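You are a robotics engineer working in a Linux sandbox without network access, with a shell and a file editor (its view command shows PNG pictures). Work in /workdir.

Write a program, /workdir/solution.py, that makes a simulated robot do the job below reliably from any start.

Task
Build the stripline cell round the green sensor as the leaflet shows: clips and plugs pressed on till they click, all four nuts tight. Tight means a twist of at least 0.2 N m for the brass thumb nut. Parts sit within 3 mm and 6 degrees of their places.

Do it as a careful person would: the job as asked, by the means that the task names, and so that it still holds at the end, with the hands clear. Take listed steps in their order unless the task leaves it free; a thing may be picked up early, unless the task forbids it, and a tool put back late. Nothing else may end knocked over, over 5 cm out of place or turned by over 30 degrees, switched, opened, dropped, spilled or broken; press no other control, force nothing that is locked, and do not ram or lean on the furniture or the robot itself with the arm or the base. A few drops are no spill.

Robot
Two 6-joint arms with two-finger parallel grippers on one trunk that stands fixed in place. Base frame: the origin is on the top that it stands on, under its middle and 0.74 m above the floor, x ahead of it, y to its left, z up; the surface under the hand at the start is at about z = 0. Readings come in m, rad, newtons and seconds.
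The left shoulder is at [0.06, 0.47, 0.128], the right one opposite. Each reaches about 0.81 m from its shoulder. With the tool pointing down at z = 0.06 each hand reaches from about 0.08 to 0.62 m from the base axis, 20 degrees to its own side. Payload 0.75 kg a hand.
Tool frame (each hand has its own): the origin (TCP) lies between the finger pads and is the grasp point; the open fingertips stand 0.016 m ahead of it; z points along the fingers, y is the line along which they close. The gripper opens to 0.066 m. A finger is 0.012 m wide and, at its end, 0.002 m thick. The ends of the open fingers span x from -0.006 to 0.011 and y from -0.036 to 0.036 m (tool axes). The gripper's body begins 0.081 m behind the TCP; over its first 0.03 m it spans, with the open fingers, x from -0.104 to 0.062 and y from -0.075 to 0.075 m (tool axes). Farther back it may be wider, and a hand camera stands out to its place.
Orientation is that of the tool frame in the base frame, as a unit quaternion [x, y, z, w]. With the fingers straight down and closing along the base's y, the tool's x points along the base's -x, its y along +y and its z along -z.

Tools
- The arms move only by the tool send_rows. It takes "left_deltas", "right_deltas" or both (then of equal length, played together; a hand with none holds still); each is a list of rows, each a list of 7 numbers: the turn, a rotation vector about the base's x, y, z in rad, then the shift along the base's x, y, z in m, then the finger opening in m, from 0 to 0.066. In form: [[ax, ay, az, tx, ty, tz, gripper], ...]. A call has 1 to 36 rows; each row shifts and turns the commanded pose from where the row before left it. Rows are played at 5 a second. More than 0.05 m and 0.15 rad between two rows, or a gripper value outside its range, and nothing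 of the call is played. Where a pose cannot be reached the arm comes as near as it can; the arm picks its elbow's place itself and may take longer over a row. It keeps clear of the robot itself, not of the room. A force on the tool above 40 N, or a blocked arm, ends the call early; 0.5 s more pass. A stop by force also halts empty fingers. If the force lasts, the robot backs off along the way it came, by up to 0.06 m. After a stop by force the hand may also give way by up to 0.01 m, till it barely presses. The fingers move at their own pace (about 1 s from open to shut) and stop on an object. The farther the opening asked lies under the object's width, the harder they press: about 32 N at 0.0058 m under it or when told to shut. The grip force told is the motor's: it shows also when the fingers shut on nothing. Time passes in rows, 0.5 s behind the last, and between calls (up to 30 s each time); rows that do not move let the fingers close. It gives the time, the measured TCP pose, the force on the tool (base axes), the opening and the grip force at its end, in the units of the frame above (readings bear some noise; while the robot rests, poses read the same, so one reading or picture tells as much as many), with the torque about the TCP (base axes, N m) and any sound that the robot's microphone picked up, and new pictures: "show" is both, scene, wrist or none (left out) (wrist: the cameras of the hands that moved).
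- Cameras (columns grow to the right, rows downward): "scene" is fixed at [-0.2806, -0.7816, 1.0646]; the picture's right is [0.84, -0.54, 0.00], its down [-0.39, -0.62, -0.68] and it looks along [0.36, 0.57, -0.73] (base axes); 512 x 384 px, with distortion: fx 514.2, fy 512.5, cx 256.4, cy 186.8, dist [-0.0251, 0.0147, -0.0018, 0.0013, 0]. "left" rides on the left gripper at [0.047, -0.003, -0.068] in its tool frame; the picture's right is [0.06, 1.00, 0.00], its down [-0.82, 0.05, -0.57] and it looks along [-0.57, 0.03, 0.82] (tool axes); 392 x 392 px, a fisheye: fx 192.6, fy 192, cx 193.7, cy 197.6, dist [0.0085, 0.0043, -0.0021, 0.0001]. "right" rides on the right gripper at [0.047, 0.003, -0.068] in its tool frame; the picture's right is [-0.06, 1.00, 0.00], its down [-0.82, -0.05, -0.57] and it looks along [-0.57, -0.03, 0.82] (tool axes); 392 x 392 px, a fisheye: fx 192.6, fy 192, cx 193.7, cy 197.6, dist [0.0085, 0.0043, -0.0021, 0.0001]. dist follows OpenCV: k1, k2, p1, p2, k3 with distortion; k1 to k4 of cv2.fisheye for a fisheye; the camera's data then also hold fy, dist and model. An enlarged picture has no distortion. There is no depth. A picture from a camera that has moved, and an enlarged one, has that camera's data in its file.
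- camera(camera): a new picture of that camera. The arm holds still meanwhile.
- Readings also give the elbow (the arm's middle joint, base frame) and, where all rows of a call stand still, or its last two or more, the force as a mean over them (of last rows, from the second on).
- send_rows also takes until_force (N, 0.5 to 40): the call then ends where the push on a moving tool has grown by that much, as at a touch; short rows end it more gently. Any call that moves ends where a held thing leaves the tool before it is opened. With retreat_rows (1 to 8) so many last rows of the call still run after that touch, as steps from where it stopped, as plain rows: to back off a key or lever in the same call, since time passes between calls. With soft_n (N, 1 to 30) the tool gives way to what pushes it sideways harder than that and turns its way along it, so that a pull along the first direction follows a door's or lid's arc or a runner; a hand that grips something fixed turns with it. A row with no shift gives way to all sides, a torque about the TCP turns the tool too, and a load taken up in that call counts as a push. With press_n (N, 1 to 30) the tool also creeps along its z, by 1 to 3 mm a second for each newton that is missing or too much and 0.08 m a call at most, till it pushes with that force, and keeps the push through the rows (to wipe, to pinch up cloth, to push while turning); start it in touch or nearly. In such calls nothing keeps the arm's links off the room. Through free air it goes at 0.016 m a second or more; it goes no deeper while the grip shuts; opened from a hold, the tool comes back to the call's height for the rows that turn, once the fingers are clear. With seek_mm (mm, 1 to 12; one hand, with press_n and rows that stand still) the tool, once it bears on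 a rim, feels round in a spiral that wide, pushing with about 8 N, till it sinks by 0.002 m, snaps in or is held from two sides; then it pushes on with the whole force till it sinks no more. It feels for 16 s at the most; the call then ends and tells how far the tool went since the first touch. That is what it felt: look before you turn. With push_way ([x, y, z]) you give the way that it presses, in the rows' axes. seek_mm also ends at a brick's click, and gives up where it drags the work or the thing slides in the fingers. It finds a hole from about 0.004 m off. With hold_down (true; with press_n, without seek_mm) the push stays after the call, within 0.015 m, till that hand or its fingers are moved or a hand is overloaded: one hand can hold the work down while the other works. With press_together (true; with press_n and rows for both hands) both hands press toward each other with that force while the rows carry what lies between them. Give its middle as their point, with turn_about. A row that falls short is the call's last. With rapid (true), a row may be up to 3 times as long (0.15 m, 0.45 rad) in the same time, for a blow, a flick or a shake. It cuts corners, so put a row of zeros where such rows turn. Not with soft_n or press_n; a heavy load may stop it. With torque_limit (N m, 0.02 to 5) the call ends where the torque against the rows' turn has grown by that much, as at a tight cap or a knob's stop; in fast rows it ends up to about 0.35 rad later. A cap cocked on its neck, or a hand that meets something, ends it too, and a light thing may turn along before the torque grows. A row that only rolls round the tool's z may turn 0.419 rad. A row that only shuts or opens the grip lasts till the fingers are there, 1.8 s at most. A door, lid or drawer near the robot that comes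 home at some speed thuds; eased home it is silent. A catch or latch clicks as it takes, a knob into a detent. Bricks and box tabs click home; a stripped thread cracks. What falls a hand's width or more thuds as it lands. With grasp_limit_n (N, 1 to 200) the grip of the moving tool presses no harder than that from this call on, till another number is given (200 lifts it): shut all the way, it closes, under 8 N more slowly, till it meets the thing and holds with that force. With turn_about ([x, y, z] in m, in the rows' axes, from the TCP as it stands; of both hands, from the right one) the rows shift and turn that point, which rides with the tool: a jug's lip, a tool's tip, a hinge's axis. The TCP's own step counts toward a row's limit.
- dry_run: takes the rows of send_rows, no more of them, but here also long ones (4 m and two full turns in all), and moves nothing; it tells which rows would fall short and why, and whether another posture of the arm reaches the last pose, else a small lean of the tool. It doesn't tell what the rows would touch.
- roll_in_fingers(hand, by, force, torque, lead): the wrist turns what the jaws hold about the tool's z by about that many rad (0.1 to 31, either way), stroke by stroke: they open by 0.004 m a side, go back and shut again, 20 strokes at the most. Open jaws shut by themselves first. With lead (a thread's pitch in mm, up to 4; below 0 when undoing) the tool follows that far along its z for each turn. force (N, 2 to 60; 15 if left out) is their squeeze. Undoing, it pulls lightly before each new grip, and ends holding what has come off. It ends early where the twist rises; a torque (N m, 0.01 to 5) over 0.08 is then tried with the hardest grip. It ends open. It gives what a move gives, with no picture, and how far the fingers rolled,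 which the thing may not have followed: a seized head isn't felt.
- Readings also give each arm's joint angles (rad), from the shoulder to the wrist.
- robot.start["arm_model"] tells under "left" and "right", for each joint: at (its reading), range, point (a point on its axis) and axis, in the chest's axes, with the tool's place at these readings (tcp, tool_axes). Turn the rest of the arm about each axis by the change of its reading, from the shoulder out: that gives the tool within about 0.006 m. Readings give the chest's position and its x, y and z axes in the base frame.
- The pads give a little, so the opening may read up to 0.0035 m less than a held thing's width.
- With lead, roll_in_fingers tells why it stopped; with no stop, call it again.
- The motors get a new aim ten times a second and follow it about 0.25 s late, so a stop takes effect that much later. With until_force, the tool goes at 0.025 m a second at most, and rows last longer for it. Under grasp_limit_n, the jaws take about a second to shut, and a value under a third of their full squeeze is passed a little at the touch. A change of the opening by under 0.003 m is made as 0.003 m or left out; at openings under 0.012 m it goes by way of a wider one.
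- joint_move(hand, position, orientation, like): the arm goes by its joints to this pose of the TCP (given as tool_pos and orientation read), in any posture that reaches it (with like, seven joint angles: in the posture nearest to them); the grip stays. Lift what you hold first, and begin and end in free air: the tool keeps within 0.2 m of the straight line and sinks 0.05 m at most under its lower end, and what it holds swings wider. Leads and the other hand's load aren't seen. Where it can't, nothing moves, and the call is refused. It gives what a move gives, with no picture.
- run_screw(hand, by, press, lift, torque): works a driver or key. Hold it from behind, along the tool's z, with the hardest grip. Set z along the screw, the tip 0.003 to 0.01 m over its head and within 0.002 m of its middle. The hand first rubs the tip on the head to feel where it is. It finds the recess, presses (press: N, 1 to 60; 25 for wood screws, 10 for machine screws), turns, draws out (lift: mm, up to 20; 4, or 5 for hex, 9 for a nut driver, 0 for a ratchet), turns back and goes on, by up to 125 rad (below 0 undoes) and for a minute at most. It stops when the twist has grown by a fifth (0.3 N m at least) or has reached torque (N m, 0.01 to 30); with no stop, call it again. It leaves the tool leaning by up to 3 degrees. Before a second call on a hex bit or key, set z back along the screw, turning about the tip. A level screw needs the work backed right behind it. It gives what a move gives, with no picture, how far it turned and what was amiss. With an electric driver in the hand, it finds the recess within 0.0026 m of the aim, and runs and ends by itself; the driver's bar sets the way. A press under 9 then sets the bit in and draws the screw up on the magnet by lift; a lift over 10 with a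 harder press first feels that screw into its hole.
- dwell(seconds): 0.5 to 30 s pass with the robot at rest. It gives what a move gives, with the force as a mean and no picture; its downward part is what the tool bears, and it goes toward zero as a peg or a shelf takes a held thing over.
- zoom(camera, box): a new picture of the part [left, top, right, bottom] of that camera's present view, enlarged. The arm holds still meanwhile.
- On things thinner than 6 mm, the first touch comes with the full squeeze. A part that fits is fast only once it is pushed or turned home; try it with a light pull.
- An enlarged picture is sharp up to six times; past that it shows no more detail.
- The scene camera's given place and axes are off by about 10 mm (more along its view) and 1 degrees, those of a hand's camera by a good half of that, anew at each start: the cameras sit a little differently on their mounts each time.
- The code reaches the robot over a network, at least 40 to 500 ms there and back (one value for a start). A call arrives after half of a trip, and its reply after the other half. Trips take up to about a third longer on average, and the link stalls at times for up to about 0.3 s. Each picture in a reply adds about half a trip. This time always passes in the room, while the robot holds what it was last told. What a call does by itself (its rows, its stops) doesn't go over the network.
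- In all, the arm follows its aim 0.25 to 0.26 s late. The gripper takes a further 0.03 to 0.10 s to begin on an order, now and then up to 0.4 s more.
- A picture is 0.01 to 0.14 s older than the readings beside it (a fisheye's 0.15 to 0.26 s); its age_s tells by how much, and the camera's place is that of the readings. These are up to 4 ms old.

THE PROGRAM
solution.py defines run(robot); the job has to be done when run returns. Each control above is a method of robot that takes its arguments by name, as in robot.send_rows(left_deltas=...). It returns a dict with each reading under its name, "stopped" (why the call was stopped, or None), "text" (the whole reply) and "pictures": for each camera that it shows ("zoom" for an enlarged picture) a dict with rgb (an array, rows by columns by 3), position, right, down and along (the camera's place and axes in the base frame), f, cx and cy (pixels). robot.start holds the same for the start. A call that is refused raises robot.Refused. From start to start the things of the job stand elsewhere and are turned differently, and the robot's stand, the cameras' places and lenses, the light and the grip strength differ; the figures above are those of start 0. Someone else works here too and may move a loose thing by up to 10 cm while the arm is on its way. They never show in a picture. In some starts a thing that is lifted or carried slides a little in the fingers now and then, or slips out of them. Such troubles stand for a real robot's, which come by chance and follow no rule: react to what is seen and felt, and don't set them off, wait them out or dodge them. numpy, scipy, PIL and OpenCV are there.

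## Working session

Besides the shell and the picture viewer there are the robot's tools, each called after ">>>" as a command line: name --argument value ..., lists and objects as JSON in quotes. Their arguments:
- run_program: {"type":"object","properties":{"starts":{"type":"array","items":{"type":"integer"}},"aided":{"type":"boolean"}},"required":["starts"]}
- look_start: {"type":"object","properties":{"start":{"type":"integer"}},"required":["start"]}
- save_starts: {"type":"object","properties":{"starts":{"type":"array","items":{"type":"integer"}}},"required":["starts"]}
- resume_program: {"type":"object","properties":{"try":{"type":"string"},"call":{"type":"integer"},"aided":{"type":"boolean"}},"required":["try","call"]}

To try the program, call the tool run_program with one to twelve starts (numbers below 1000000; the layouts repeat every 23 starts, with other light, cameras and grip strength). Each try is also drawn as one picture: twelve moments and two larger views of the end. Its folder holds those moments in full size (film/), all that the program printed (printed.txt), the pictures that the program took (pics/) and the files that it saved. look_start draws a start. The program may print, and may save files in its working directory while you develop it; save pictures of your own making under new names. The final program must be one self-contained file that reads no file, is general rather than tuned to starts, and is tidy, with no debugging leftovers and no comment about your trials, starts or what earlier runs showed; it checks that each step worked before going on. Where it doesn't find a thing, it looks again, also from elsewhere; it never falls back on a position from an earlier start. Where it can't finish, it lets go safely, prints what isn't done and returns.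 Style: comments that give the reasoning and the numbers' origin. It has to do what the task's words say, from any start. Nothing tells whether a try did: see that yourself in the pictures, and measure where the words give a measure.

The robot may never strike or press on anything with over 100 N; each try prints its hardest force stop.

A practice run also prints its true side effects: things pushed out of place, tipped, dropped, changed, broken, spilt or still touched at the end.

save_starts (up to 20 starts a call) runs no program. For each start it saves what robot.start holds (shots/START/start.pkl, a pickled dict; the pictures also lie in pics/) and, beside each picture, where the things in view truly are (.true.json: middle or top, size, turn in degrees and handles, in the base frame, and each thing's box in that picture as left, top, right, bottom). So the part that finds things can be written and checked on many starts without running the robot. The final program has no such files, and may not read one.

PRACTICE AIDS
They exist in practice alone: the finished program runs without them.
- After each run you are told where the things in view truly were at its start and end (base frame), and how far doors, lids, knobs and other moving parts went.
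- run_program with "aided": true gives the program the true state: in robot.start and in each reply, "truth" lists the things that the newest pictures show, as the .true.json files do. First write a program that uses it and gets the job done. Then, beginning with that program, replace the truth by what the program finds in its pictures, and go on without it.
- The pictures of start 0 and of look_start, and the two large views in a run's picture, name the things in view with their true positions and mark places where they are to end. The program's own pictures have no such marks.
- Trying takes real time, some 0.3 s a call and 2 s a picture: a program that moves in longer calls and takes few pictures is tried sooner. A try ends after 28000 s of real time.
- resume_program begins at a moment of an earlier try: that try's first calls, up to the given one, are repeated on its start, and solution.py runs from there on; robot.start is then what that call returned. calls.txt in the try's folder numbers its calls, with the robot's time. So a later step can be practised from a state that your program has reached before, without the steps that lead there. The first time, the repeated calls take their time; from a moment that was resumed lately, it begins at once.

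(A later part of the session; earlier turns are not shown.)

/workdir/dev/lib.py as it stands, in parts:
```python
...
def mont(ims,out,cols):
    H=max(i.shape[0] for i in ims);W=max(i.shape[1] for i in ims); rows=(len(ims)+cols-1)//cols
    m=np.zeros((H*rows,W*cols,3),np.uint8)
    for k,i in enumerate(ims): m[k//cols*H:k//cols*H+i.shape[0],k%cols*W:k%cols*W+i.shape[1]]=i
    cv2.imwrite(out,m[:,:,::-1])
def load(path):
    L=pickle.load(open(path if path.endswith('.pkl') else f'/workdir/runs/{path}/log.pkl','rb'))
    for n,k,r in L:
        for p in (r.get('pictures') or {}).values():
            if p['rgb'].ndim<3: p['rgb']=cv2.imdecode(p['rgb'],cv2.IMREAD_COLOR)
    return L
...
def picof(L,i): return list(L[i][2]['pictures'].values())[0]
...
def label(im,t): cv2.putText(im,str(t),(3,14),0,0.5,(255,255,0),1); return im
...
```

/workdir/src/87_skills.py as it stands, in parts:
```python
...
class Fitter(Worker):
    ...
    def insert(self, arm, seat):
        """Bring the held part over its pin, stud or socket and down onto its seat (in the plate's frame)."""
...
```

```bash
cd /workdir && for s in 0 5; do grep -v "^Trouble: the base\|TROUBLE\|CP \|  held\|  plate \[" runs/042_start$s/printed.txt | cut -c1-110 | head -105; echo; done; cat src/65_calib.py | sed -n 1,75p
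```

```text
[43] missing [] weak [('pillar', 0.47)]
[46]   seen sensor r [ 4.3  2.1 -3.   2.8 -8.8] 0.69 U -2.94
[46] take sensor r direct 0.4 5 0 [0.304, -0.397, 0.009]
[58]     at [0.6 2.2 5.1] [ 0.3  1.1 13. ]
[59]     bear 7 [-0.1 -0.3 -0.2] [0.6 2.  4.9] [-2.6 11.2  8.9]
[60]     bear 7 [-1.6 -2.7 -1.6] [-0.9 -0.7  3.3] [6.3 7.2 8.6]
[61]     bear 7 [ 0.4  0.1 -2.4] [-0.6 -0.9  0.9] [ -4.5 -19.9  10.7]
[62]     bear 7 [ 0.5 -1.1 -1.2] [-0.1 -1.8 -0.2] [ 1.4 15.4  9.2]
[63]     bear 7 [0.3 1.2 0. ] [ 0.2 -0.6 -0.2] [ -1.4 -14.8  10.7]
[68]   seen sensor r [-0.7 -0.4  1.2  0.3  2.6] 0.6 U 12.21
[72]   seen insulator l [-0.2  0.   0.5 -0.1  0.2] 0.75 U 1.73
[72] take insulator l direct 0.3 0 0 [0.309, 0.134, 0.019]
[83]     at [ 0.3  0.1 39.6] [-0.4 -1.   3.1]
[84]     at [ 0.1 -0.   7.1] [-0.1 -0.2  3.7]
[85]     at [0.2 0.2 2. ] [ 0.9  3.2 10.2]
[86]     at [0.2 0.2 2. ] [ 0.1 -3.4 11.3]
[91]   seen insulator l [-0.1  0.5  1.4 -0.  -0. ] 0.71 U 13.36
[94]   seen insulator l [-0.   0.   0.3  0.2 -0.4] 0.77 U 1.54
[94] take insulator l direct 0.68 10 10 [0.039, 0.207, 0.019]
[105]     at [-0.  -0.4 36.8] [ 1.8 -7.8  2.2]
[106]     at [ 0.1 -0.9  9. ] [ 1.2 -1.1  3.7]
[107]     at [ 0.1 -0.9  1.3] [ 0.7 -1.6  7.4]
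[112]   seen insulator l [ 0.1 -0.3  1.6  0.1  0.2] 0.7 U 13.58
[116]   seen roof r [ 2.   0.6  0.7  0.3 -0.1] 0.76 U 10.51
[116] take roof r to [ 0.4  -0.36] 0.45 2 0 [0.403, -0.015, 0.028]
[132]   seen strip l [ 0.9 -0.8  0.2  1.7  2.2] 0.78 U 12.57
[132] take strip l direct 0.31 2 0 [0.377, 0.125, 0.016]
[141]     at [-0.4 -0.5  6.1] [ 1.6 -0.7  1.9]
[142]     at [-0.2 -0.8  1.6] [0.1 3.6 6.3]
[143]     at [-0.2 -0.8  1.6] [-1.4  3.3  6. ]
[147]   seen strip l [-0.2  0.4  1.2  0.1  0.5] 0.77 U 46.89
[150]   seen clip l [-0.   0.1 -2.6  0.5  1.2] 0.62 U -0.73
[150] take clip l direct 0.34 0 0 [0.301, 0.319, 0.007]
[159]     at [ 1.  -1.  11.2] [ 0.8  0.3 17.7]
[160]     bear 7 [ 0.   0.1 -0. ] [ 1.  -0.9 11.2] [ 0.8  0.5 13. ]
[162]     at [ 0.1 -0.6 10.8] [ 0.7  1.2 17.1]
[163]     bear 7 [-0.4  1.3 -6.4] [-0.3  0.8  4.3] [ 0.3 -1.5  3.7]
[164]     at [-0.3  0.1  2.1] [ 0.2 -1.4 13. ]
[165]     heard: snap
[165]     bear 17 [-0.1  0.3 -1. ] [-0.4  0.4  1.1] [ 0.9 -2.  22. ]
[171]   seen clip l [-0.7 -1.3 -1.3  1.9 -0.9] 0.66 U -0.25
[171] take clip l direct 0.56 10 10 [0.342, 0.276, 0.008]
[180]     at [-0.1  1.   3.4] [  3.4 -11.   10.3]
[181]     at [0.  0.7 3.4] [  3.3 -10.8  10.8]
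[182]     at [0.2 0.9 3.4] [ 0.3 -2.9  8.3]
[183]     heard: snap
[183]     bear 17 [-0.1 -0.  -1. ] [0.  0.8 2.4] [  3.7 -14.1  21.2]
[190]   seen pillar l [ 1.  -0.7  1.5 -0.6 -1.2] 0.46 U 10.44
[190] take pillar l direct 0.31 0 0 [0.285, 0.191, 0.046]
[203]     at [ 0.3 -0.4 86.9] [ 1.4 -5.5 13.2]
[204]     bear 7 [-0.1  0.3 -0.1] [ 0.2  0.  86.8] [-1.1  2.   8.4]
[207]     at [ 1.2 -3.1 86.5] [  4.1 -11.9   1.1]
[208]     bear 7 [ 0.  -0.3 -0.1] [ 1.2 -3.4 86.4] [-3.   8.3  4.1]
[212]     at [-0.  -0.8 82.7] [ 1.8 -2.8  3.3]
[213]     at [ 0.2 -0.9  9.2] [ 0.6 -0.5  3.2]
[214]     at [ 0.3 -0.2  0.3] [0.1 1.9 4.2]
[219]   seen pillar l [-0.2  0.6 -0.1 -0.2  0.3] 0.6 U 11.8
[222]   seen pillar l [-1.  -0.1  0.6 -0.2  0.4] 0.38 U 9.98
[222] take pillar l direct 0.31 0 0 [0.233, 0.195, 0.046]
[232]     at [-0.5 -0.7 82.1] [ 0.5 -1.5  3.8]
[233]     at [ 0.1 -0.   6.8] [0.3 0.6 4.2]
[234]     at [ 0.  -0.3  0.7] [ 1.3  0.  11.8]
[239]   seen pillar l [ 0.2  0.7  1.   0.1 -0. ] 0.64 U 12.95
[242]   seen pillar l [-0.6  0.2  0.7 -0.2 -0.4] 0.54 U 10.16
[242] take pillar l direct 0.44 10 10 [0.288, 0.243, 0.046]
[254]     at [ 0.3 -1.7 88.3] [  2.2 -13.5   5.8]
[255]     bear 7 [-0.1  0.3 -0.1] [ 0.2 -1.6 88.2] [ 1.5 -9.3 13.1]
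[257]     at [ 0.6 -2.1 88.3] [-0.8  1.1  7.9]
[258]     bear 7 [-0.1 -0.2 -0. ] [ 0.5 -2.5 88.2] [ 0.  -2.5  9. ]
[260]     at [ 0.6 -1.3 88.3] [  1.9 -14.1   4.2]
[261]     bear 7 [-0.2  0.4 -0.1] [ 0.5 -0.9 88.2] [ 0.7 -1.2 10.2]
[268]     at [-0.2 -0.1 88.7] [ 0.8 -5.8  1.6]
[269]     bear 7 [-0.2  0.4 -0. ] [-0.2  0.5 88.6] [ 0.9 -3.8 10.6]
[272]     at [ 0.3 -2.7 88.7] [  2.  -14.4   6. ]
[273]     bear 7 [-0.1  0.5 -0.1] [-0.2 -1.7 88.6] [-2.4 10.4  5.9]
[277]     at [ 0.1  0.2 88.5] [  2.3 -12.1   4.1]
[278]     bear 7 [-0.2  1.2 -0. ] [ 0.1  1.8 88.5] [ 0.4 -3.9 10. ]
[284]     at [ 1.4 -4.6 89. ] [  2.5 -14.8   6.8]
[285]     bear 7 [-0.6 -0.8  0.2] [ 0.8 -5.4 89.1] [-1.7 10.5  6.9]
[289]     at [-0.4 -0.7 88.8] [  0.  -11.8   8.7]
[290]     bear 7 [-0.2  1.3 -0.3] [-0.6  0.8 88.6] [-1.3  7.1  8.5]
[293]     at [ 2.2 -0.7 88.9] [  2.3 -14.1   7.5]
[294]     bear 7 [-0.2  0.1 -0. ] [ 2.  -0.8 88.9] [-0.8  2.8  9.3]
[300]     at [ 0.6 -0.6 90.3] [  1.7 -15.3   5.9]
[301]     bear 7 [-0.3  1.1 -0.3] [ 0.5  0.8 90. ] [-0.7  2.1  7.6]
[303]     at [-1.3 -1.7 90.2] [  1.3 -13.7   6.2]
[304]     bear 7 [-0.3 -0.  -0.1] [-1.5 -1.8 90. ] [-0.5 -0.3 10.4]
[307]     at [-0.9 -2.3 89.9] [ 0.3 -6.9  3.5]
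[308]     bear 7 [-0.1  0.1  0. ] [-1.  -2.4 89.9] [ 0.5 -2.7 10.4]
Trouble: the pillar does not go on
[315]     at [ 0.2 -2.1 90.3] [-0.4 -7.4 15.5]
[316]     bear 7 [-0.1  0.8 -0.5] [ 0.2 -1.1 89.8] [ 0.3  0.5 10.6]
[319]     at [ 0.6 -2.  90. ] [  2.2 -13.4   7.3]
[320]     bear 7 [-0.1  0.3 -0.1] [ 0.4 -1.5 89.9] [-1.1  7.6  6.1]
[322]     at [ 1.2 -1.5 90. ] [  3.4 -13.    7.4]
[323]     bear 7 [-0.6  0.5 -0.2] [ 0.8 -0.8 89.9] [-0.6  4.1  8. ]
[329]     at [-0.2 -0.4 90.1] [  2.2 -12.7   8.8]
[330]     bear 7 [-0.2 -0.2 -0.1] [-0.3 -0.5 90.1] [-1.   8.3  7.8]
[332]     at [-0.7 -1.3 89.8] [  0.5 -11.3   9.8]
[333]     bear 7 [-0.2 -0.1 -0.1] [-0.8 -1.4 89.7] [-2.2  7.5  8.9]
[335]     at [-0.4 -1.6 89.9] [  1.9 -13.    8.6]
[336]     bear 7 [-0.2 -0.1 -0.1] [-0.6 -1.8 89.8] [-1.9  6.  10.5]
[343]     at [ 0.9 -0.3 89. ] [  1.1 -11.6   9.3]
[344]     bear 7 [-0.1  0.1 -0.2] [ 0.9 -0.1 88.8] [-2.3  8.3  9.6]
[348]     at [ 0.2 -0.  88.9] [  2.3 -14.8   6.6]

[43] missing [] weak [('pillar', 0.44), ('pillar', 0.39)]
[46]   seen sensor r [ 1.1  0.4 -1.3  0.  -1.4] 0.74 U 0.9
[46] take sensor r direct 0.41 0 0 [0.374, -0.429, 0.01]
[57]     at [-0.1  0.1  1.2] [0.9 3.  9.1]
[58]     bear 7 [0.3 0.2 0.1] [0.1 0.4 1.3] [-9.1 -3.9 11.3]
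[59]     bear 7 [-1.6 -0.1 -0.6] [-1.4  0.2  0.6] [7.9 6.3 7.6]
[60]     bear 7 [0.8 1.2 0.3] [-0.7  1.4  0.8] [ -9.4 -16.3  10.5]
[61]     bear 7 [ 0.2 -1.5  0.1] [-0.5  0.2  0.9] [ 3.4 19.1  5.8]
[62]     bear 7 [ 0.6 -0.3 -0.3] [-0.  -0.2  0.7] [-6.2  0.  13. ]
[67]   seen sensor r [ 0.3 -0.5  0.5 -0.2  0.2] 0.65 U 12.31
[71]   seen insulator l [ 0.4  1.   1.   1.  -0.2] 0.77 U 2.06
[71] take insulator l direct 0.31 0 0 [0.449, 0.239, 0.019]
[84]     at [ 0.  -0.2 38. ] [ 1.3 -1.5  2.8]
[85]     at [ 0.  -0.2  7.3] [ 0.9 -2.   3.9]
[86]     at [ 0.  -0.4  0.8] [ 1.  -3.5 12.4]
[91]   seen insulator l [ 0.2 -0.6  0.7 -0.1  0.1] 0.66 U 12.64
[94]   seen insulator l [ 0.4 -0.1 -0.  -0.  -0.3] 0.76 U 1.17
[94] take insulator l direct 1.26 20 20 [0.082, 0.278, 0.018]
[105]     at [ 2.1 -3.2 47.7] [ 3.9 -9.5 12.6]
[107]     at [ 0.5  0.2 39.3] [ 1.8 -3.4  3.6]
[108]     at [0.1 0.6 8.3] [ 1.2 -1.4  4.7]
[109]     at [0.1 0.5 1.8] [ 0.6 -3.1  9.7]
[110]     at [0.2 0.5 1.8] [ 1.5 -2.5 10.3]
[115]   seen insulator l [0.3 0.2 1.8 0.5 0.6] 0.7 U 13.66
[117]   seen strip l [ 0.8 -0.1  0.6  0.7  1.8] 0.79 U 13.67
[117] take strip l direct 0.69 1 0 [0.468, 0.07, 0.016]
[127]     at [-0.7  0.3  4.4] [ 1.9 -3.3  2.6]
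[128]     at [-0.6  0.2  1.5] [ 3.  -6.3 10.9]
[129]     at [-0.5  0.1  1.6] [ 3.2 -6.9 10.5]
[133]   seen strip l [ 0.   0.3  1.3 -0.   0.5] 0.77 U 47.06
[136]   seen clip l [ 0.4 -0.4 -1.5  0.8  0.2] 0.68 U -0.64
[136] take clip l direct 0.3 0 0 [0.115, -0.038, 0.007]
[145]     at [ 0.3 -0.4  3. ] [-0.4 -1.9  4.1]
[146]     at [-0.1 -0.1  2.2] [-0.8 -0.4  7.4]
[147]     heard: snap
[147]     bear 17 [ 0.   0.1 -1.2] [-0.1 -0.   1. ] [ 0.7 -1.6 19.3]
[154]   seen clip r [-0.8 -0.1 -0.7 -0.8 -0.8] 0.65 U 0.0
[154] take clip r direct 0.66 0 0 [0.391, 0.008, 0.008]
[165]     at [ 0.7 -0.4  2.3] [ 3.4  3.9 10.5]
[166]     heard: snap
[166]     bear 17 [-0.  -0.1 -1.2] [ 0.7 -0.5  1.1] [ 3.9  4.1 23.4]
[173]   seen pillar l [0.  0.5 0.7 0.3 0. ] 0.58 U 9.87
[173] take pillar l direct 0.32 0 0 [0.361, 0.239, 0.046]
[185]     at [-0.2 -0.8 82.3] [ 0.5 -3.2  4.1]
[186]     at [-0.2 -0.5  7.1] [ 0.5 -0.8  4.8]
[187]     at [-0.5 -0.5  0.7] [ 1.8 -2.2  9. ]
[192]   seen pillar l [-1.2 -0.5  1.3  0.   0.1] 0.67 U 13.25
[195]   seen pillar l [-0.   0.2 -0.9 -0.6  0. ] 0.57 U 9.71
[195] take pillar l direct 0.4 0 0 [0.358, 0.187, 0.046]
[206]     at [ 1.1 -0.2 82.5] [  9.3 -14.    4. ]
[207]     at [ 0.1 -2.   7.3] [ 0.  -1.9  3.6]
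[208]     at [ 0.5 -1.5 -0.3] [0.3 1.5 5. ]
[213]   seen pillar l [ 0.7 -0.3  1.9  0.  -0.1] 0.64 U 13.8
[216]   seen pillar l [-0.8 -0.1 -0.1 -1.1  0.1] 0.72 U 9.15
[219]   seen pillar l [ 0.1 -0.6  0.3 -0.1 -0.2] 0.46 U 9.44
[219] take pillar l direct 0.71 20 20 [0.305, 0.191, 0.046]
[229]     at [ 2.5 -1.4 88.5] [  5.1 -14.7   6.6]
[230]     bear 7 [-0.   0.5 -0.1] [ 2.6 -0.7 88.4] [-1.4  5.2  8.2]
[233]     at [-0.3 -0.5 80.5] [  4.4 -15.    1.5]
[234]     at [-0.3 -0.5  8. ] [ 0.9 -0.2  3.8]
[235]     at [-0.4 -0.8  1.1] [ 0.7 -3.4  9.1]
[240]   seen pillar l [-0.  -0.6  0.7 -0.2 -0. ] 0.59 U 12.62
[243]   seen pillar l [-2.3  4.  -0.7  0.4  0.6] 0.68 U 8.39
[243] take pillar l direct 1.24 20 20 [0.307, 0.246, 0.044]
[255]     at [ 0.9 -1.6 88.6] [  9.1 -16.3   3.2]
[256]     bear 7 [-0.4  2.3 -6.6] [ 0.   1.9 82. ] [ 3.5 -4.4  3.9]
[257]     at [ 1.  -0.5 13.3] [ 0.7 -1.5  4.3]
[258]     at [1.2 0.2 3.2] [-2.4  6.8  0.6]
[259]     at [1.1 0.1 2.4] [-3.7  8.7  2.6]
[264]   seen pillar l [ 0.3 -0.1  0.9 -0.1  0.2] 0.57 U 12.8
[267]   seen roof r [ 0.3  0.3 -0.3 -0.1 -0. ] 0.76 U 5.29
[267] take roof r direct 0.07 4 0 [0.467, -0.192, 0.026]
Not done: roof, nut, blue plug, red plug



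# ---------------------------------------------------------------------------------------------
# Calibration: the camera against the fingers, and the arm against the base plate

# Edges of a finger that always stand against the bench (mm, tool axes, y from the pad): its tip, the back
# of its pad and its outer front. Each has the number of samples and the side on which the finger lies.
FINGER_EDGES = [((4.9, 0, 16), (0.5, 0, 16), 5, 1), ((-3.2, 0.5, 10.7), (-25.5, 6.7, -50), 20, 1),
                ((8.8, 2.3, 14.5), (16.6, 19.8, -25), 16, -1)]


def fit_mount(picture, told, width):
    """The camera's true pose in the tool frame, from where the open fingers lie in its picture."""
    points, along, sides = [], [], []
    for s in (1, -1):
        for a, b, n, side in FINGER_EDGES:
            points += list((np.linspace(a, b, n) * MM + Y * width / 2) * [1, s, 1])
            along += [unit(np.subtract(b, a)) * [1, s, 1]] * n
            sides += [s * side] * n
    points, along, sides = np.array(points), np.array(along), np.array(sides)
    grey = picture.soft.mean(2)

    def outline(step):
        into = inverse(nudged(told, step))
        uv = picture.pixel(apply(into, points))
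        tangent = unit(picture.pixel(apply(into, points + 1e-4 * along)) - uv)
        return uv, tangent[:, ::-1] * [-1, 1] * sides[:, None]

    def profiles(step, offsets):
        uv, normal = outline(step)
        return picture.sample(grey, uv[:, None] + offsets[:, None] * normal[:, None])

    # The mount may be 11 mm off, many pixels, so it is first sought on a grid.
    grid = np.mgrid[-12:12.1:1.5, -9:9.1:1.5, -15:15.1:3].reshape(3, -1).T * MM
    step = max((np.r_[shift, 0, 0, 0] for shift in grid),
               key=lambda s: np.clip(np.diff(profiles(s, np.array([-2.5, 2.5]))), -2, 2).sum())
    prior = certainty([5 * MM] * 3, [0.005] * 3)
    for reach in (8, 6, 4, 3, 2, 2):
        offsets = np.arange(-reach - 2, reach + 2.1, 0.5)
        levels = profiles(step, offsets)
        rise = np.gradient(levels, axis=1)
        best = 4 + (rise[:, 4:-4] * (levels[:, :-8] < 9)).argmax(1)   # 9: the root of a black finger's level
        before, peak, after = (rise[np.arange(len(best)), best + k] for k in (-1, 0, 1))
        found = offsets[best] + 0.25 * np.clip((before - after) / np.minimum(before - 2 * peak + after, -1e-9), -2, 2)
        uv, normal = outline(step)
        _, J = derivative(lambda s: np.sum(outline(s)[0] * normal, 1), step)
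        weight = ((peak > 0.15) & picture.shows(uv, 5)) / (1 + (found / (0.2 * reach)) ** 2) / 0.5
        step = step + np.linalg.solve(prior + J.T @ (J * weight[:, None]), J.T @ (weight * found) - prior @ step)
    return nudged(told, step)


def fit_camera(view, targets, others, prior, reach):
    """Move the view to where the targets' edges, up to `reach` px off, fit; gives what they tell of it, and their trust."""
    guess = view.camera
    for spreads in narrowing(reach):
        trace = Trace(view, targets, others, 2 * spreads[0] + 1)
        step, info, trust = solve_edges([trace], [-trace.jacobian(view.eye)], prior, gap(view.camera, guess), spreads)
        view.tool = nudged(view.camera, step) @ inverse(view.mount)
    return info - prior, trust.sum() / (len(trust) + 10)


def rings(view, colour):
    """Pixels of what may be the ring round a jack: spots of its colour with grey plate on all sides."""
    seen = ~view.covered([])
    count, labels, stats, _ = cv2.connectedComponentsWithStats(np.uint8(seen & (view.odds[..., MATERIALS.index(colour)] > 0.5)))
    spots = []
    for i in np.flatnonzero((stats[:, cv2.CC_STAT_AREA] > 20) & (stats[:, cv2.CC_STAT_AREA] < 3000)):
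        blob = np.uint8(labels == i)
        around = seen & (cv2.dilate(blob, np.ones((9, 9))) > cv2.dilate(blob, np.ones((5, 5))))
        if around.any() and view.odds[around, GREY].mean() > 0.5:
            spots.append(stats[i, :2] + (stats[i, 2:4] - 1) / 2)
    return spots


def sight_plate(view, cell, others):
```

```bash
cd /workdir && cat dev/shw.py; sed -n '/^\[242\]/,/^\[384\]/p' runs/042_start0/printed.txt | grep -v " at \|bear" | cut -c1-130; sed -n '/^\[348\]/,/^\[384\]/p' runs/042_start0/printed.txt | grep " at \|bear" | cut -c1-100; ls runs/042_start0/pics | sed -n '60,200p' | grep png | tr '\n' ' ' | cut -c1-600; cat dev/lib.py
```

```text
# python dev/shw.py RUN CALL0 CALL1 [cols] [size]: montage of the pictures taken in those calls (program numbering)
import sys; sys.path.insert(0,'/workdir/dev')
from lib import *
run=sys.argv[1]; a,b=int(sys.argv[2]),int(sys.argv[3]); cols=int(sys.argv[4]) if len(sys.argv)>4 else 4; size=int(sys.argv[5]) if len(sys.argv)>5 else 392
L=load(run); n=len(open(f'/workdir/runs/{run}/calls.txt').read().strip().split('\n')); last=int(open(f'/workdir/runs/{run}/calls.txt').read().strip().split('\n')[-1].split()[0]); base=last-(len(L)-1)
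ims=[label(cv2.resize(picof(L,i)['rgb'],(size,size),interpolation=cv2.INTER_AREA),f'{i+base} {L[i][0]}') for i in range(1,len(L)) if a<=i+base<=b and L[i][2].get('pictures')]
mont(ims,'/workdir/tmp/m.png',cols); print(len(ims))
[242]   seen pillar l [-0.6  0.2  0.7 -0.2 -0.4] 0.54 U 10.16
[242] take pillar l direct 0.44 10 10 [0.288, 0.243, 0.046]
[251]   held [1.7 0.4 0.2 1.1] [0.41, 0.41] w 16.8
[252]   plate [ 0.4 -0.2  0.2] [0.74 0.74 0.75] trim [-0.4  0.4  0.   0.1  0.1  0.1] 0.69
[264]   held [-0.4 -1.8 -0.1 -0.2] [0.34, 0.37] w 16.4
[265]   plate [-0.6  1.2 -0. ] [0.75 0.75 0.75] trim [-0.9  1.3  0.3  0.1  0.2  0.1] 0.73
[281]   held [-1.9 -2.2 -0.7 -2.7] [0.37, 0.38] w 16.4
[282]   plate [-0.5  0.8 -0. ] [0.74 0.74 0.74] trim [-1.6  2.2  0.3  0.2  0.1  0. ] 0.76
[297]   held [ 1.1 -3.8 -1.8  0.8] [0.42, 0.38] w 16.4
[298]   plate [-1.1  0.8 -0. ] [0.73 0.73 0.73] trim [-2.5  2.9  0.1  0.1  0.2  0. ] 0.72
Trouble: the pillar does not go on
[308] TROUBLE above
[309] CP pillar2 476 565
[312]   held [-0.9  0.6  0.2 -1. ] [0.2, 0.24] w 16.4
[313]   plate [ 2.4 -2.6 -0.1] [0.75 0.75 0.75] trim [ 0.1  0.9  0.8  0.   0.2 -0.1] 0.75
[326]   held [-2.6  0.6  0.4 -1.5] [0.23, 0.23] w 16.4
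[327]   plate [-0.4  1.1  0. ] [0.75 0.75 0.74] trim [-0.3  1.8  0.8  0.1  0.2 -0. ] 0.75
[339]   held [-2.1  0.7  0.7 -1.1] [0.26, 0.26] w 16.4
[340]   plate [-0.5  0.8 -0.1] [0.74 0.74 0.74] trim [-0.8  2.7  0.6  0.1  0.2 -0.1] 0.73
[356]   held [ 0.1  0.9 -0.1  0. ] [0.26, 0.27] w 16.4
[357]   plate [-0.   1.2  0. ] [0.74 0.74 0.74] trim [-1.   4.1  0.9  0.   0.2 -0.1] 0.73
Trouble: the pillar does not go on
[366] TROUBLE above
[367] CP pillar2 544 718
[370]   held [ 0.4  4.6 -0.2 -0.1] [0.56, 0.56] w 16.4
[371]   plate [ 1.2 -2.8 -0. ] [0.74 0.74 0.74] trim [ 1.3  1.1  0.5 -0.   0.3 -0.1] 0.74
[384]   seen pillar l [0.6 0.4 1.9 0.3 0.1] 0.58 U 13.83
[348]     at [ 0.2 -0.  88.9] [  2.3 -14.8   6.6]
[349]     bear 7 [-0.2  0.4 -0. ] [ 0.1  0.1 88.9] [  1.  -12.   12.4]
[352]     at [ 0.1 -2.1 89.2] [  0.4 -13.5   7.5]
[353]     bear 7 [-0.1 -0.1 -0. ] [ 0.1 -2.2 89.2] [-0.7  2.4  9.2]
[359]     at [-1.1  0.2 89.1] [ 0.7 -3.7 -0.1]
[360]     bear 7 [-0.1  0.5 -0.1] [-1.3  1.2 89. ] [-1.7 11.3  5.2]
[362]     at [ 1.4 -0.  89.5] [  1.2 -14.4   8.2]
[363]     bear 7 [-0.   0.1 -0.1] [ 1.2  0.1 89.5] [-0.9 -2.2 11.2]
[365]     at [ 1.5  0.8 89.2] [  3.1 -13.8   6. ]
[366]     bear 7 [-0.2  0.5 -0.2] [ 1.3  1.5 89. ] [-1.3  5.5  7.9]
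[373]     at [-0.6 -1.9 88.7] [  1.5 -15.6   8.9]
[374]     bear 7 [-0.2  0.1 -0. ] [-0.8 -1.9 88.7] [-1.5  1.7 10.1]
[376]     at [ 1.3 -0.5 80.7] [  2.5 -19.9   3.4]
[377]     at [ 1.1 -0.4  7.6] [0.  0.3 4.5]
[378]     at [ 1.2 -0.4  5.2] [ 1.5 -5.5  2.8]
[379]     at [ 1.2 -0.4  5. ] [ 0.5 -3.9  1.4]
083_zoom.png 087_left.png 088_zoom.png 095_left.png 096_zoom.png 097_zoom.png 108_left.png 109_zoom.png 112_left.png 113_zoom.png 121_left.png 122_zoom.png 123_zoom.png 131_left.png 132_zoom.png 138_right.png 146_right.png 156_left.png 162_left.png 163_zoom.png 172_left.png 174_left.png 175_zoom.png 181_left.png 182_zoom.png 183_zoom.png 197_left.png 198_zoom.png 204_left.png 205_zoom.png 206_zoom.png 218_left.png 219_zoom.png 229_left.png 230_zoom.png 231_zoom.png 249_left.png 250_zoom.png 252_left.png 253_zoom.png 259_left.png 260_zoom.png 261_zoom.png 270_left.png 271_zoom.png 273_left.png 
import glob,pickle,sys,os
_src=''.join(open(f).read() for f in sorted(glob.glob('/workdir/src/*.py')))
open('/workdir/dev/_all.py','w').write(_src)
from _all import *
np.set_printoptions(precision=4,suppress=True,linewidth=170)
def views(path):
    L=pickle.load(open(path,'rb')); out=[]; last=None
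    for n,k,r in L:
        if 'left_tool_pos' in r: last=r
        if n in('camera','zoom'):
            for c,p in r['pictures'].items(): out.append((k['camera'],n,p,last))
    return out
def draw(pic,tr,trust=None,s=3,im=None):
    if im is None: im=cv2.resize(pic.rgb,None,fx=s,fy=s,interpolation=cv2.INTER_CUBIC)
    for i,uv in enumerate(tr.uv):
        c=(255,255,0) if trust is None else ((0,255,0) if trust[i]>0.5 else (255,0,0))
        cv2.circle(im,tuple(np.round(((uv+0.5)*s-0.5)*16).astype(int)),16,c,-1,cv2.LINE_AA,4)
    return im
def mont(ims,out,cols):
    H=max(i.shape[0] for i in ims);W=max(i.shape[1] for i in ims); rows=(len(ims)+cols-1)//cols
    m=np.zeros((H*rows,W*cols,3),np.uint8)
    for k,i in enumerate(ims): m[k//cols*H:k//cols*H+i.shape[0],k%cols*W:k%cols*W+i.shape[1]]=i
    cv2.imwrite(out,m[:,:,::-1])
def load(path):
    L=pickle.load(open(path if path.endswith('.pkl') else f'/workdir/runs/{path}/log.pkl','rb'))
    for n,k,r in L:
        for p in (r.get('pictures') or {}).values():
            if p['rgb'].ndim<3: p['rgb']=cv2.imdecode(p['rgb'],cv2.IMREAD_COLOR)
    return L
class Fake:
    def __init__(s,start): s.start=start
class Shot(View):
    def __init__(s,data,camera,tool=None,width=None):
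        Picture.__init__(s,data); s.camera=camera; s.tool=tool; s.width=width; s.hidden=np.zeros(s.rgb.shape[:2],bool)
def state(run): return pickle.load(open(f'/workdir/runs/{run}/state.pkl','rb'))
def picof(L,i): return list(L[i][2]['pictures'].values())[0]
def big(rgb,s,gamma=1): return cv2.resize((255*(rgb/255.)**gamma).astype(np.uint8),None,fx=s,fy=s,interpolation=cv2.INTER_CUBIC)
def dots(im,uv,s,c=(255,255,0),r=1):
    for u in uv:
        if np.all(np.abs(u)<5000): cv2.circle(im,tuple(np.round(((u+0.5)*s-0.5)*16).astype(int)),int(16*r),c,-1,cv2.LINE_AA,4)
    return im
def seg(im,uv,s,c=(255,255,0)):
    cv2.polylines(im,[np.round(((np.clip(uv,-3000,3000)+0.5)*s-0.5)*16).astype(np.int32)],False,c,1,cv2.LINE_AA,4)
def label(im,t): cv2.putText(im,str(t),(3,14),0,0.5,(255,255,0),1); return im
class Shot(View):
    def __init__(s,data,tool,mount,width,table_hue):
        Picture.__init__(s,data); s.tool=tool; s.mount=mount; s.table_hue=table_hue; s.fingers=fingers(round(2*width/MM)/2)
def outline(v,bodies,im,s,c=(255,255,0),others=None):
    for b in bodies: dots(im,Outline(v,[b],others,pitch=3).uv,s,c,0.8)
    return im
NAMES={'green sensor':SENSOR,'white insulator':INSULATOR,'copper strip':STRIP,'contact clip':CLIP,'pillar':PILLAR,'cell roof':ROOF,'brass thumb nut':NUT,'blue attenuator':BLUE_PLUG,'red load':RED_PLUG}
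def truth(s):
    import json; T={}
    for f in glob.glob(f'/workdir/shots/{s}/pics/*.true.json'):
        for t in json.load(open(f))['things']: T[(t['name'],tuple(t['centre']))]=t
    return list(T.values())
KIND={k.name:k for k in STEPS+[HOLDER]}
def nearest_truth(T,name,mid): return min([norm(mid[:2]-t['centre'][:2]) for t in T if NAMES[t['name']].name==name]+[1])
def scatter(x,y,title='',size=(260,330),c=None,lines=False):
    x,y=np.asarray(x,float),np.asarray(y,float); W,H=size; im=np.full((H,W,3),255,np.uint8)
    def sc(v,n):
        lo,hi=v.min(),v.max(); sp=(hi-lo) or 1; st=10**np.floor(np.log10(sp/2)); st*=5 if sp/st>15 else 2 if sp/st>7 else 1
        return (lambda u:(25+(u-lo)/sp*(n-40))),np.arange(np.ceil(lo/st),np.floor(hi/st)+1)*st
    fx,tx=sc(x,W); fy,ty=sc(y,H)
    for t in tx: cv2.line(im,(int(fx(t)),0),(int(fx(t)),H),(220,220,220)); cv2.putText(im,f'{t:g}',(int(fx(t))-8,H-3),0,0.35,(0,0,0))
    for t in ty: cv2.line(im,(0,int(H-fy(t))),(W,int(H-fy(t))),(220,220,220)); cv2.putText(im,f'{t:g}',(0,int(H-fy(t))),0,0.35,(0,0,0))
    c=np.arange(len(x)) if c is None else np.asarray(c,float); cols=cv2.applyColorMap(np.uint8(255*(c-c.min())/(np.ptp(c) or 1))[:,None],cv2.COLORMAP_TURBO)[:,0,::-1]
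    for a,b,k in zip(x,y,cols): cv2.circle(im,(int(fx(a)),int(H-fy(b))),2,k.tolist(),-1)
    cv2.putText(im,title,(40,12),0,0.45,(0,0,0)); return im
def replay(run):
    """wide views of a survey run with the final arm models"""
    L=load(run); S=state(run); F=Fake(L[0][2]); arms={s:Arm(F,s) for s in('left','right')}; V=[]
    for s,a in arms.items(): a.bent=Bent(a.chain,S['errors'][s]); a.mount=S['mount'][s]
    for i,(n,k,r) in enumerate(L):
        if 'left_tool_pos' in r:
            for a in arms.values(): a.note(r)
        if n=='camera': v=arms[k['camera']].view(r['pictures'][k['camera']]); v.i=i; v.side=k['camera']; V.append(v)
    plate=Body(PLATE,S['plate']); plate.pose=flat(*plate.at[:2],PLATE_TOP,yaw_of(plate.pose))
    B=Bench(plate); B.set_easel(S['easel']); return V,B,list(arms.values()),L
def cp(run,name):
    import _all
    class U(pickle.Unpickler):
        def persistent_load(s,p): return None if p[0]=='robot' else KIND[p[1]] if p[0]=='kind' else getattr(_all,p[1])
    return U(open(f'/workdir/runs/{run}/cp_{name}.pkl','rb')).load()[1]
def rviews(run,W,upto=10**9):
    L=load(run); A={a.side:copy.copy(a) for a in W.arms}; V=[]
    for a in A.values(): a.trim=frame()
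    for i,(n,k,r) in enumerate(L[:upto+1]):
        if 'left_tool_pos' in r:
            for a in A.values(): a.note(r)
        if n in('camera','zoom'): v=A[k['camera']].view(picof(L,i)); v.i=i; v.side=k['camera']; v.call=n; V.append(v)
    return V
def relief_im(r,s=1):
    h=r.heights[::-1,::-1]; return cv2.resize(cv2.applyColorMap(np.uint8(np.clip(h/0.1,0,1)*255),cv2.COLORMAP_TURBO)[...,::-1],None,fx=s,fy=s,interpolation=0)
```

```bash
cd /workdir && python - <<'EOF'
import sys; sys.path.insert(0,'dev')
from lib import *
L=load('042_start0'); L5=load('042_start5')
ims=[label(cv2.resize(picof(L,i)['rgb'],(392,392),interpolation=cv2.INTER_AREA),f'{i} {L[i][0]}') for i in (250,251,252,280,281,297,369,370,418)]
ims+=[label(picof(L5,i)['rgb'].copy(),i) for i in (276,300)]
mont(ims,'tmp/m.png',4)
EOF
```

```text
(no output)
```

View /workdir/tmp/m.png

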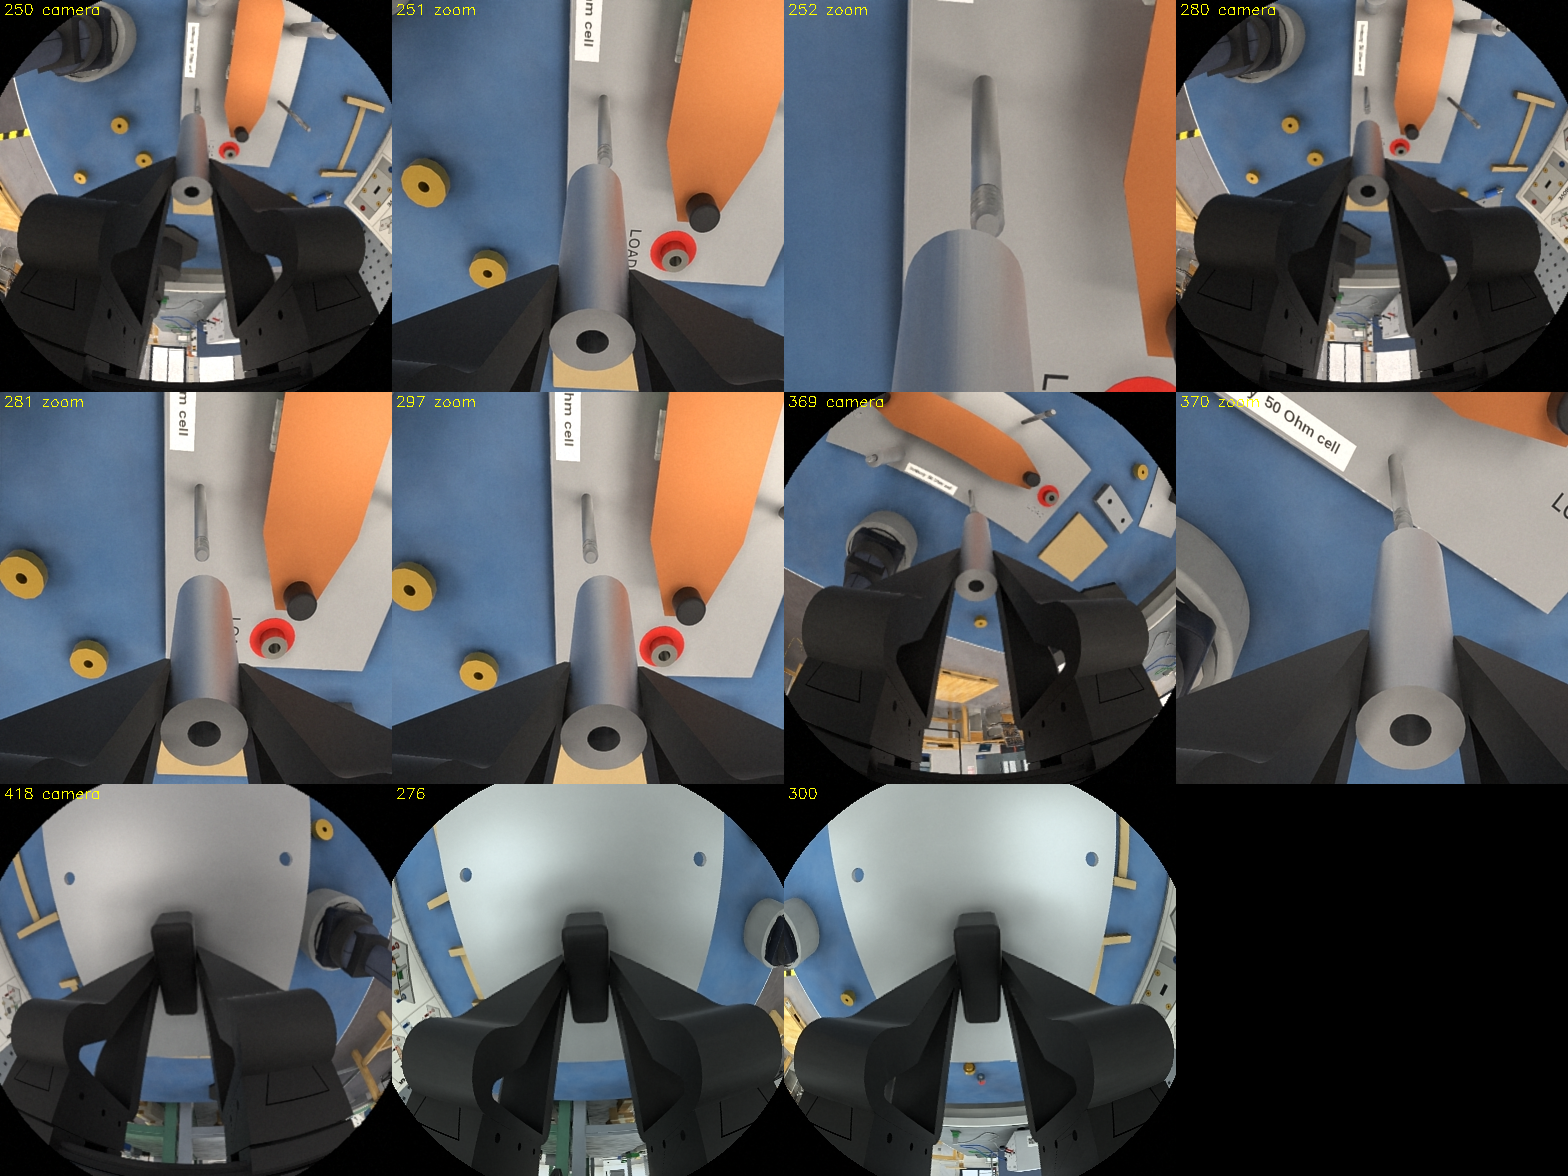

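```bash
cd /workdir && cat src/40_fit.py src/38_view.py
```

```text
# ---------------------------------------------------------------------------------------------
# Fitting models to the edges in pictures

class Outline:
    """Where the targets' visible edges should lie in a view, and the materials to both sides of each."""

    def __init__(self, view, targets, others=None, pitch=4.0):
        eye = view.eye
        rows = [body.edges(eye, pitch / view.scale(body.middle)) for body in targets]
        p, t, out, sharp = (np.concatenate(column) for column in zip(*rows))
        uv = view.project(p)
        tangent = view.project(p + 1e-4 * t) - uv
        keep = norm(tangent, axis=1) * norm(p - eye, axis=1) > 0.15e-4 * view.f[0]      # not seen end on
        tangent = unit(tangent)
        normal = np.c_[-tangent[:, 1], tangent[:, 0]]
        # One ray tells whether the edge is hidden, and one to each side what it should look like.
        sight = sharp + 2e-4 * out - eye
        rays = np.stack([unit(sight)] + [view.sight(view.project(sharp) + s * normal) for s in (-1.5, 1.5)])
        depth, material, _ = cast(targets, eye, rays)
        keep &= depth[0] > norm(sight, axis=1) - 3e-4
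        self.whole = int(keep.sum())
        if others is not None:
            far, behind, _ = cast(others + [view.hand], eye, rays)
            keep &= view.shows(uv) & (far > norm(sight, axis=1) - 3e-4).all(0)
            material = np.where(far < depth, behind, material)
        self.p, self.uv, self.tangent, self.normal = p[keep], uv[keep], tangent[keep], normal[keep]
        self.materials = material[1:, keep].T
        self.count = int(keep.sum())


class Trace(Outline):
    """An outline with the picture's contrast across each of its edges."""
    STEP = 0.5                                           # px between the samples of a profile

    def __init__(self, view, targets, others, reach, pitch=4.0):
        super().__init__(view, targets, others, pitch)
        self.offsets = np.arange(-reach, reach + 1e-6, self.STEP)
        # How many pixels an edge moves across itself for each metre that its point moves.
        self.slope = np.stack([np.sum((view.project(self.p + 1e-5 * d) - self.uv) * self.normal, 1)
                               for d in (X, Y, Z)], 1) / 1e-5
        self.contrast = self._contrast(view) if self.count else np.zeros((0, len(self.offsets)))

    def _contrast(self, view):
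        across = np.r_[self.offsets[0] - self.STEP, self.offsets, self.offsets[-1] + self.STEP]
        grid = self.uv[:, None] + across[:, None] * self.normal[:, None]
        beyond = view.at(view.odds, grid[:, [0, -1]])    # where nothing known lies behind, it may be a tray
        sides = np.where((self.materials == TABLE) & (beyond[..., WOOD] > beyond[..., TABLE]), WOOD, self.materials)
        profile = np.mean([view.sample(view.soft, grid + s * self.tangent[:, None]) for s in (-1.2, 0, 1.2)], 0)
        change = (profile[:, 2:] - profile[:, :-2]) / (2 * self.STEP)

        def stress_hue(v):                               # shading changes brightness, but hardly the hue
            return v - 0.5 * v.mean(-1, keepdims=True)

        change = stress_hue(change)
        expected = stress_hue(TONES[sides[:, 1]] - TONES[sides[:, 0]])
        along = np.einsum("ijk,ik->ij", change, unit(expected))
        telling = norm(expected, axis=1) > 2.5
        size = np.where(telling[:, None], np.maximum(along, 0), 0.7 * norm(change, axis=-1))
        return size * view.shows(grid[:, 1:-1], 1)

    def match(self, guess, spread):
        """Where each edge most likely lies (px from its model), given a guess, and how far to trust it."""
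        c = self.contrast
        padded = np.pad(c, ((0, 0), (1, 1)), mode="edge")
        left, right = padded[:, :-2], padded[:, 2:]
        peak = (c > left) & (c >= right)
        place = self.offsets + self.STEP * np.clip(0.5 * (left - right) / np.minimum(left - 2 * c + right, -1e-9), -1, 1)
        strength = peak * c ** 2 / (c ** 2 + 0.25 ** 2) * c / (c.max(1, keepdims=True) + 1e-9)
        odds = strength * np.exp(-0.5 * ((place - guess[:, None]) / spread) ** 2)
        total = odds.sum(1)
        return (odds * place).sum(1) / (total + 1e-12), total / (total + 0.15)

    def jacobian(self, origin):
        """Edge shift for a (shift, turn about origin) of the model."""
        return np.c_[self.slope, np.cross(self.p - origin, self.slope)]


def solve_edges(traces, jacobians, prior, offset, spreads):
    """Most likely step of the unknowns, their information matrix and each edge's trust.

    `prior` is the information on the unknowns and `offset` how far they already are from its mean.
    The match window narrows from round to round, so that wrong edges drop out.
    """
    step = np.zeros(len(offset))
    for spread in spreads:
        info, pull, trusts = prior.copy(), -prior @ offset, []
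        for trace, J in zip(traces, jacobians):
            place, trust = trace.match(J @ step, spread)
            weight = trust / max(1.0, spread) ** 2
            info = info + J.T @ (J * weight[:, None])
            pull = pull + J.T @ (weight * place)
            trusts.append(trust)
        step = np.linalg.solve(info, pull)
    return step, info, np.concatenate(trusts)


def narrowing(reach):
    """Match windows (px) for round after round, from `reach` down to under a pixel."""
    rounds = []
    while reach > 1.2:
        rounds.append(reach * np.array([1, 0.8, 0.65, 0.55, 0.5]))
        reach /= 2
    return rounds + [np.array([1.2, 1, 0.8, 0.8])]


def fit_body(views, body, others, prior, reach, mean=None):
    """The body where its edges fit the views, the information on its middle's pose, and the edges' mean trust.

    `prior` is the information on the pose `mean` beforehand, and `reach` (m) how far off an edge may be.
    """
    to_middle = frame(p=body.own_middle)
    mean = (body.pose if mean is None else mean) @ to_middle
    scales = np.array([view.scale(body.middle) for view in views])
    for spreads in narrowing(reach * scales.max()):
        traces = [Trace(view, [body], others, 2 * spreads[0] * scale / scales.max() + 1, max(4, spreads[0]))
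                  for view, scale in zip(views, scales)]
        step, info, trust = solve_edges(traces, [trace.jacobian(body.middle) for trace in traces], prior,
                                        gap(body.pose @ to_middle, mean), spreads)
        body = body.moved(nudged(body.pose @ to_middle, step) @ inverse(to_middle))
    # Steel may mirror just what lies behind it, so those of its edges that don't show are not held against the fit.
    steel = np.concatenate([(trace.materials == STEEL).any(1) for trace in traces])
    return body, info, trust.sum() / (np.where(steel, trust, 1).sum() + 5)


def colour_match(view, body, others):
    """How well the picture has the body's colours where it should show, and what share of it does show."""
    corners = view.project(body.corners)
    uv = np.stack(np.meshgrid(*np.linspace(corners.min(0), corners.max(0), 24).T), -1).reshape(-1, 2)
    rays = view.sight(uv)
    depth, material, which = cast([body], view.eye, rays)
    telling = (which == 0) & (material != STEEL)
    shown = telling & (depth < cast(others + [view.hand], view.eye, rays)[0]) & view.shows(uv)
    if not shown.any():
        return 0.0, 0.0
    odds = view.at(view.odds, uv[shown] + AROUND[:, None, :2]).max(0)       # blur mixes the colours at a rim
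    return odds[np.arange(shown.sum()), material[shown]].mean(), shown.sum() / telling.sum()


def boundary(view, inner, outer, materials, same=False):
    """How well pairs of pixels show the given materials inside and something else outside.

    Another shade of the same material counts by half, unless that is the `same` that should lie behind.
    """
    def odds(uv):
        return np.take_along_axis(view.at(view.odds, uv), np.broadcast_to(materials, uv.shape[:-1])[..., None], -1)[..., 0]
    contrast = np.square(view.at(view.soft, inner) - view.at(view.soft, outer)).sum(-1)
    return odds(inner) * np.maximum(1 - odds(outer), (1 if same else 0.5) * contrast / (contrast + 1))


def slide(view, body, shifts, margin, unknown, ground):
    """How well the body's outline fits when moved by each of the shifts, judged `margin` px to both sides of it."""
    outline = Outline(view, [body], pitch=max(2 * margin, 3))
    rim = (outline.materials == TABLE).sum(1) == 1
    inward = outline.normal[rim] * np.where(outline.materials[rim, 0] == TABLE, margin, -margin)[:, None]
    inner, outer = (outline.uv[rim] + s * inward + shifts[:, None] for s in SIGNS)
    blind = view.at(unknown, inner) | view.at(unknown, outer) | ~view.shows(inner, 0)
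    return np.where(blind, 0.3, boundary(view, inner, outer, outline.materials[rim].max(1), ground == GREY)).mean(1)


class View(Picture):
    """A picture from a hand's camera, with the place of that camera and of the fingers."""

    def __init__(self, data, arm):
        super().__init__(data)
        self.q, self.tool, self.mount, self.table_hue = arm.q, arm.pose, arm.mount, arm.table_hue
        self.fingers = fingers(round(2 * arm.width / MM) / 2)
        self.masked = None, None

    @property
    def camera(self):
        return self.tool @ self.mount

    @property
    def eye(self):
        return self.camera[:3, 3]

    @property
    def hand(self):
        return Body(self.fingers, self.tool)

    def odds(self):
        """How likely each pixel is to show each material."""
        off = np.stack([np.square((self.hue - self.table_hue - mean) / spread).sum(-1)
                        for mean, spread in zip(HUES, HUE_SPREADS)], -1)
        fit = (1 + off / 8) ** -5                        # long tails, for highlights and shadows
        fit /= fit.sum(-1, keepdims=True)
        return np.dstack([fit, fit[..., [GREY, BLACK, WOOD]].sum(-1)])      # what steel may mirror

    def project(self, points):
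        return self.pixel(apply(inverse(self.camera), points))

    def sight(self, uv):
        return self.ray(uv) @ self.camera[:3, :3].T

    def on_level(self, uv, z):
        rays = self.sight(uv)
        return self.eye + rays * ((z - self.eye[2]) / np.minimum(rays[..., 2:], -1e-3))

    def scale(self, point):
        """Pixels for each metre at this point."""
        return self.f[0] / max(norm(point - self.eye), 0.05)

    def near(self, points):
        """Which points are close enough, and seen steeply enough, for a part there to be made out."""
        return norm(points - self.eye, axis=-1) < min(0.45, 1.8 * self.eye[2])

    def covered(self, bodies, grow=0):
        """The pixels that these bodies or the fingers take up, or that lie outside the lens's circle."""
        coarse = self.grid[::2, ::2] + 0.5
        mask = (cast(bodies + [self.hand], self.eye, self.sight(coarse))[2] >= 0) | ~self.shows(coarse, 0)
        mask = cv2.resize(mask.astype(np.uint8), self.size.tolist(), interpolation=cv2.INTER_NEAREST)
        return cv2.dilate(mask, np.ones((2 * grow + 1,) * 2)) > 0

    def at(self, layer, uv):
        """The layer's values at the nearest pixels."""
        u, v = np.moveaxis(np.clip(np.rint(uv), 0, self.size - 1).astype(int), -1, 0)
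        return layer[v, u]

    def clear_of(self, bodies, points):
        """Which of the points are in the picture, with neither these bodies nor the fingers before them."""
        ahead = points - self.eye
        unhidden = cast(bodies + [self.hand], self.eye, unit(ahead))[0] > norm(ahead, axis=-1) - 0.3 * MM
        return unhidden & self.shows(self.project(points))
```

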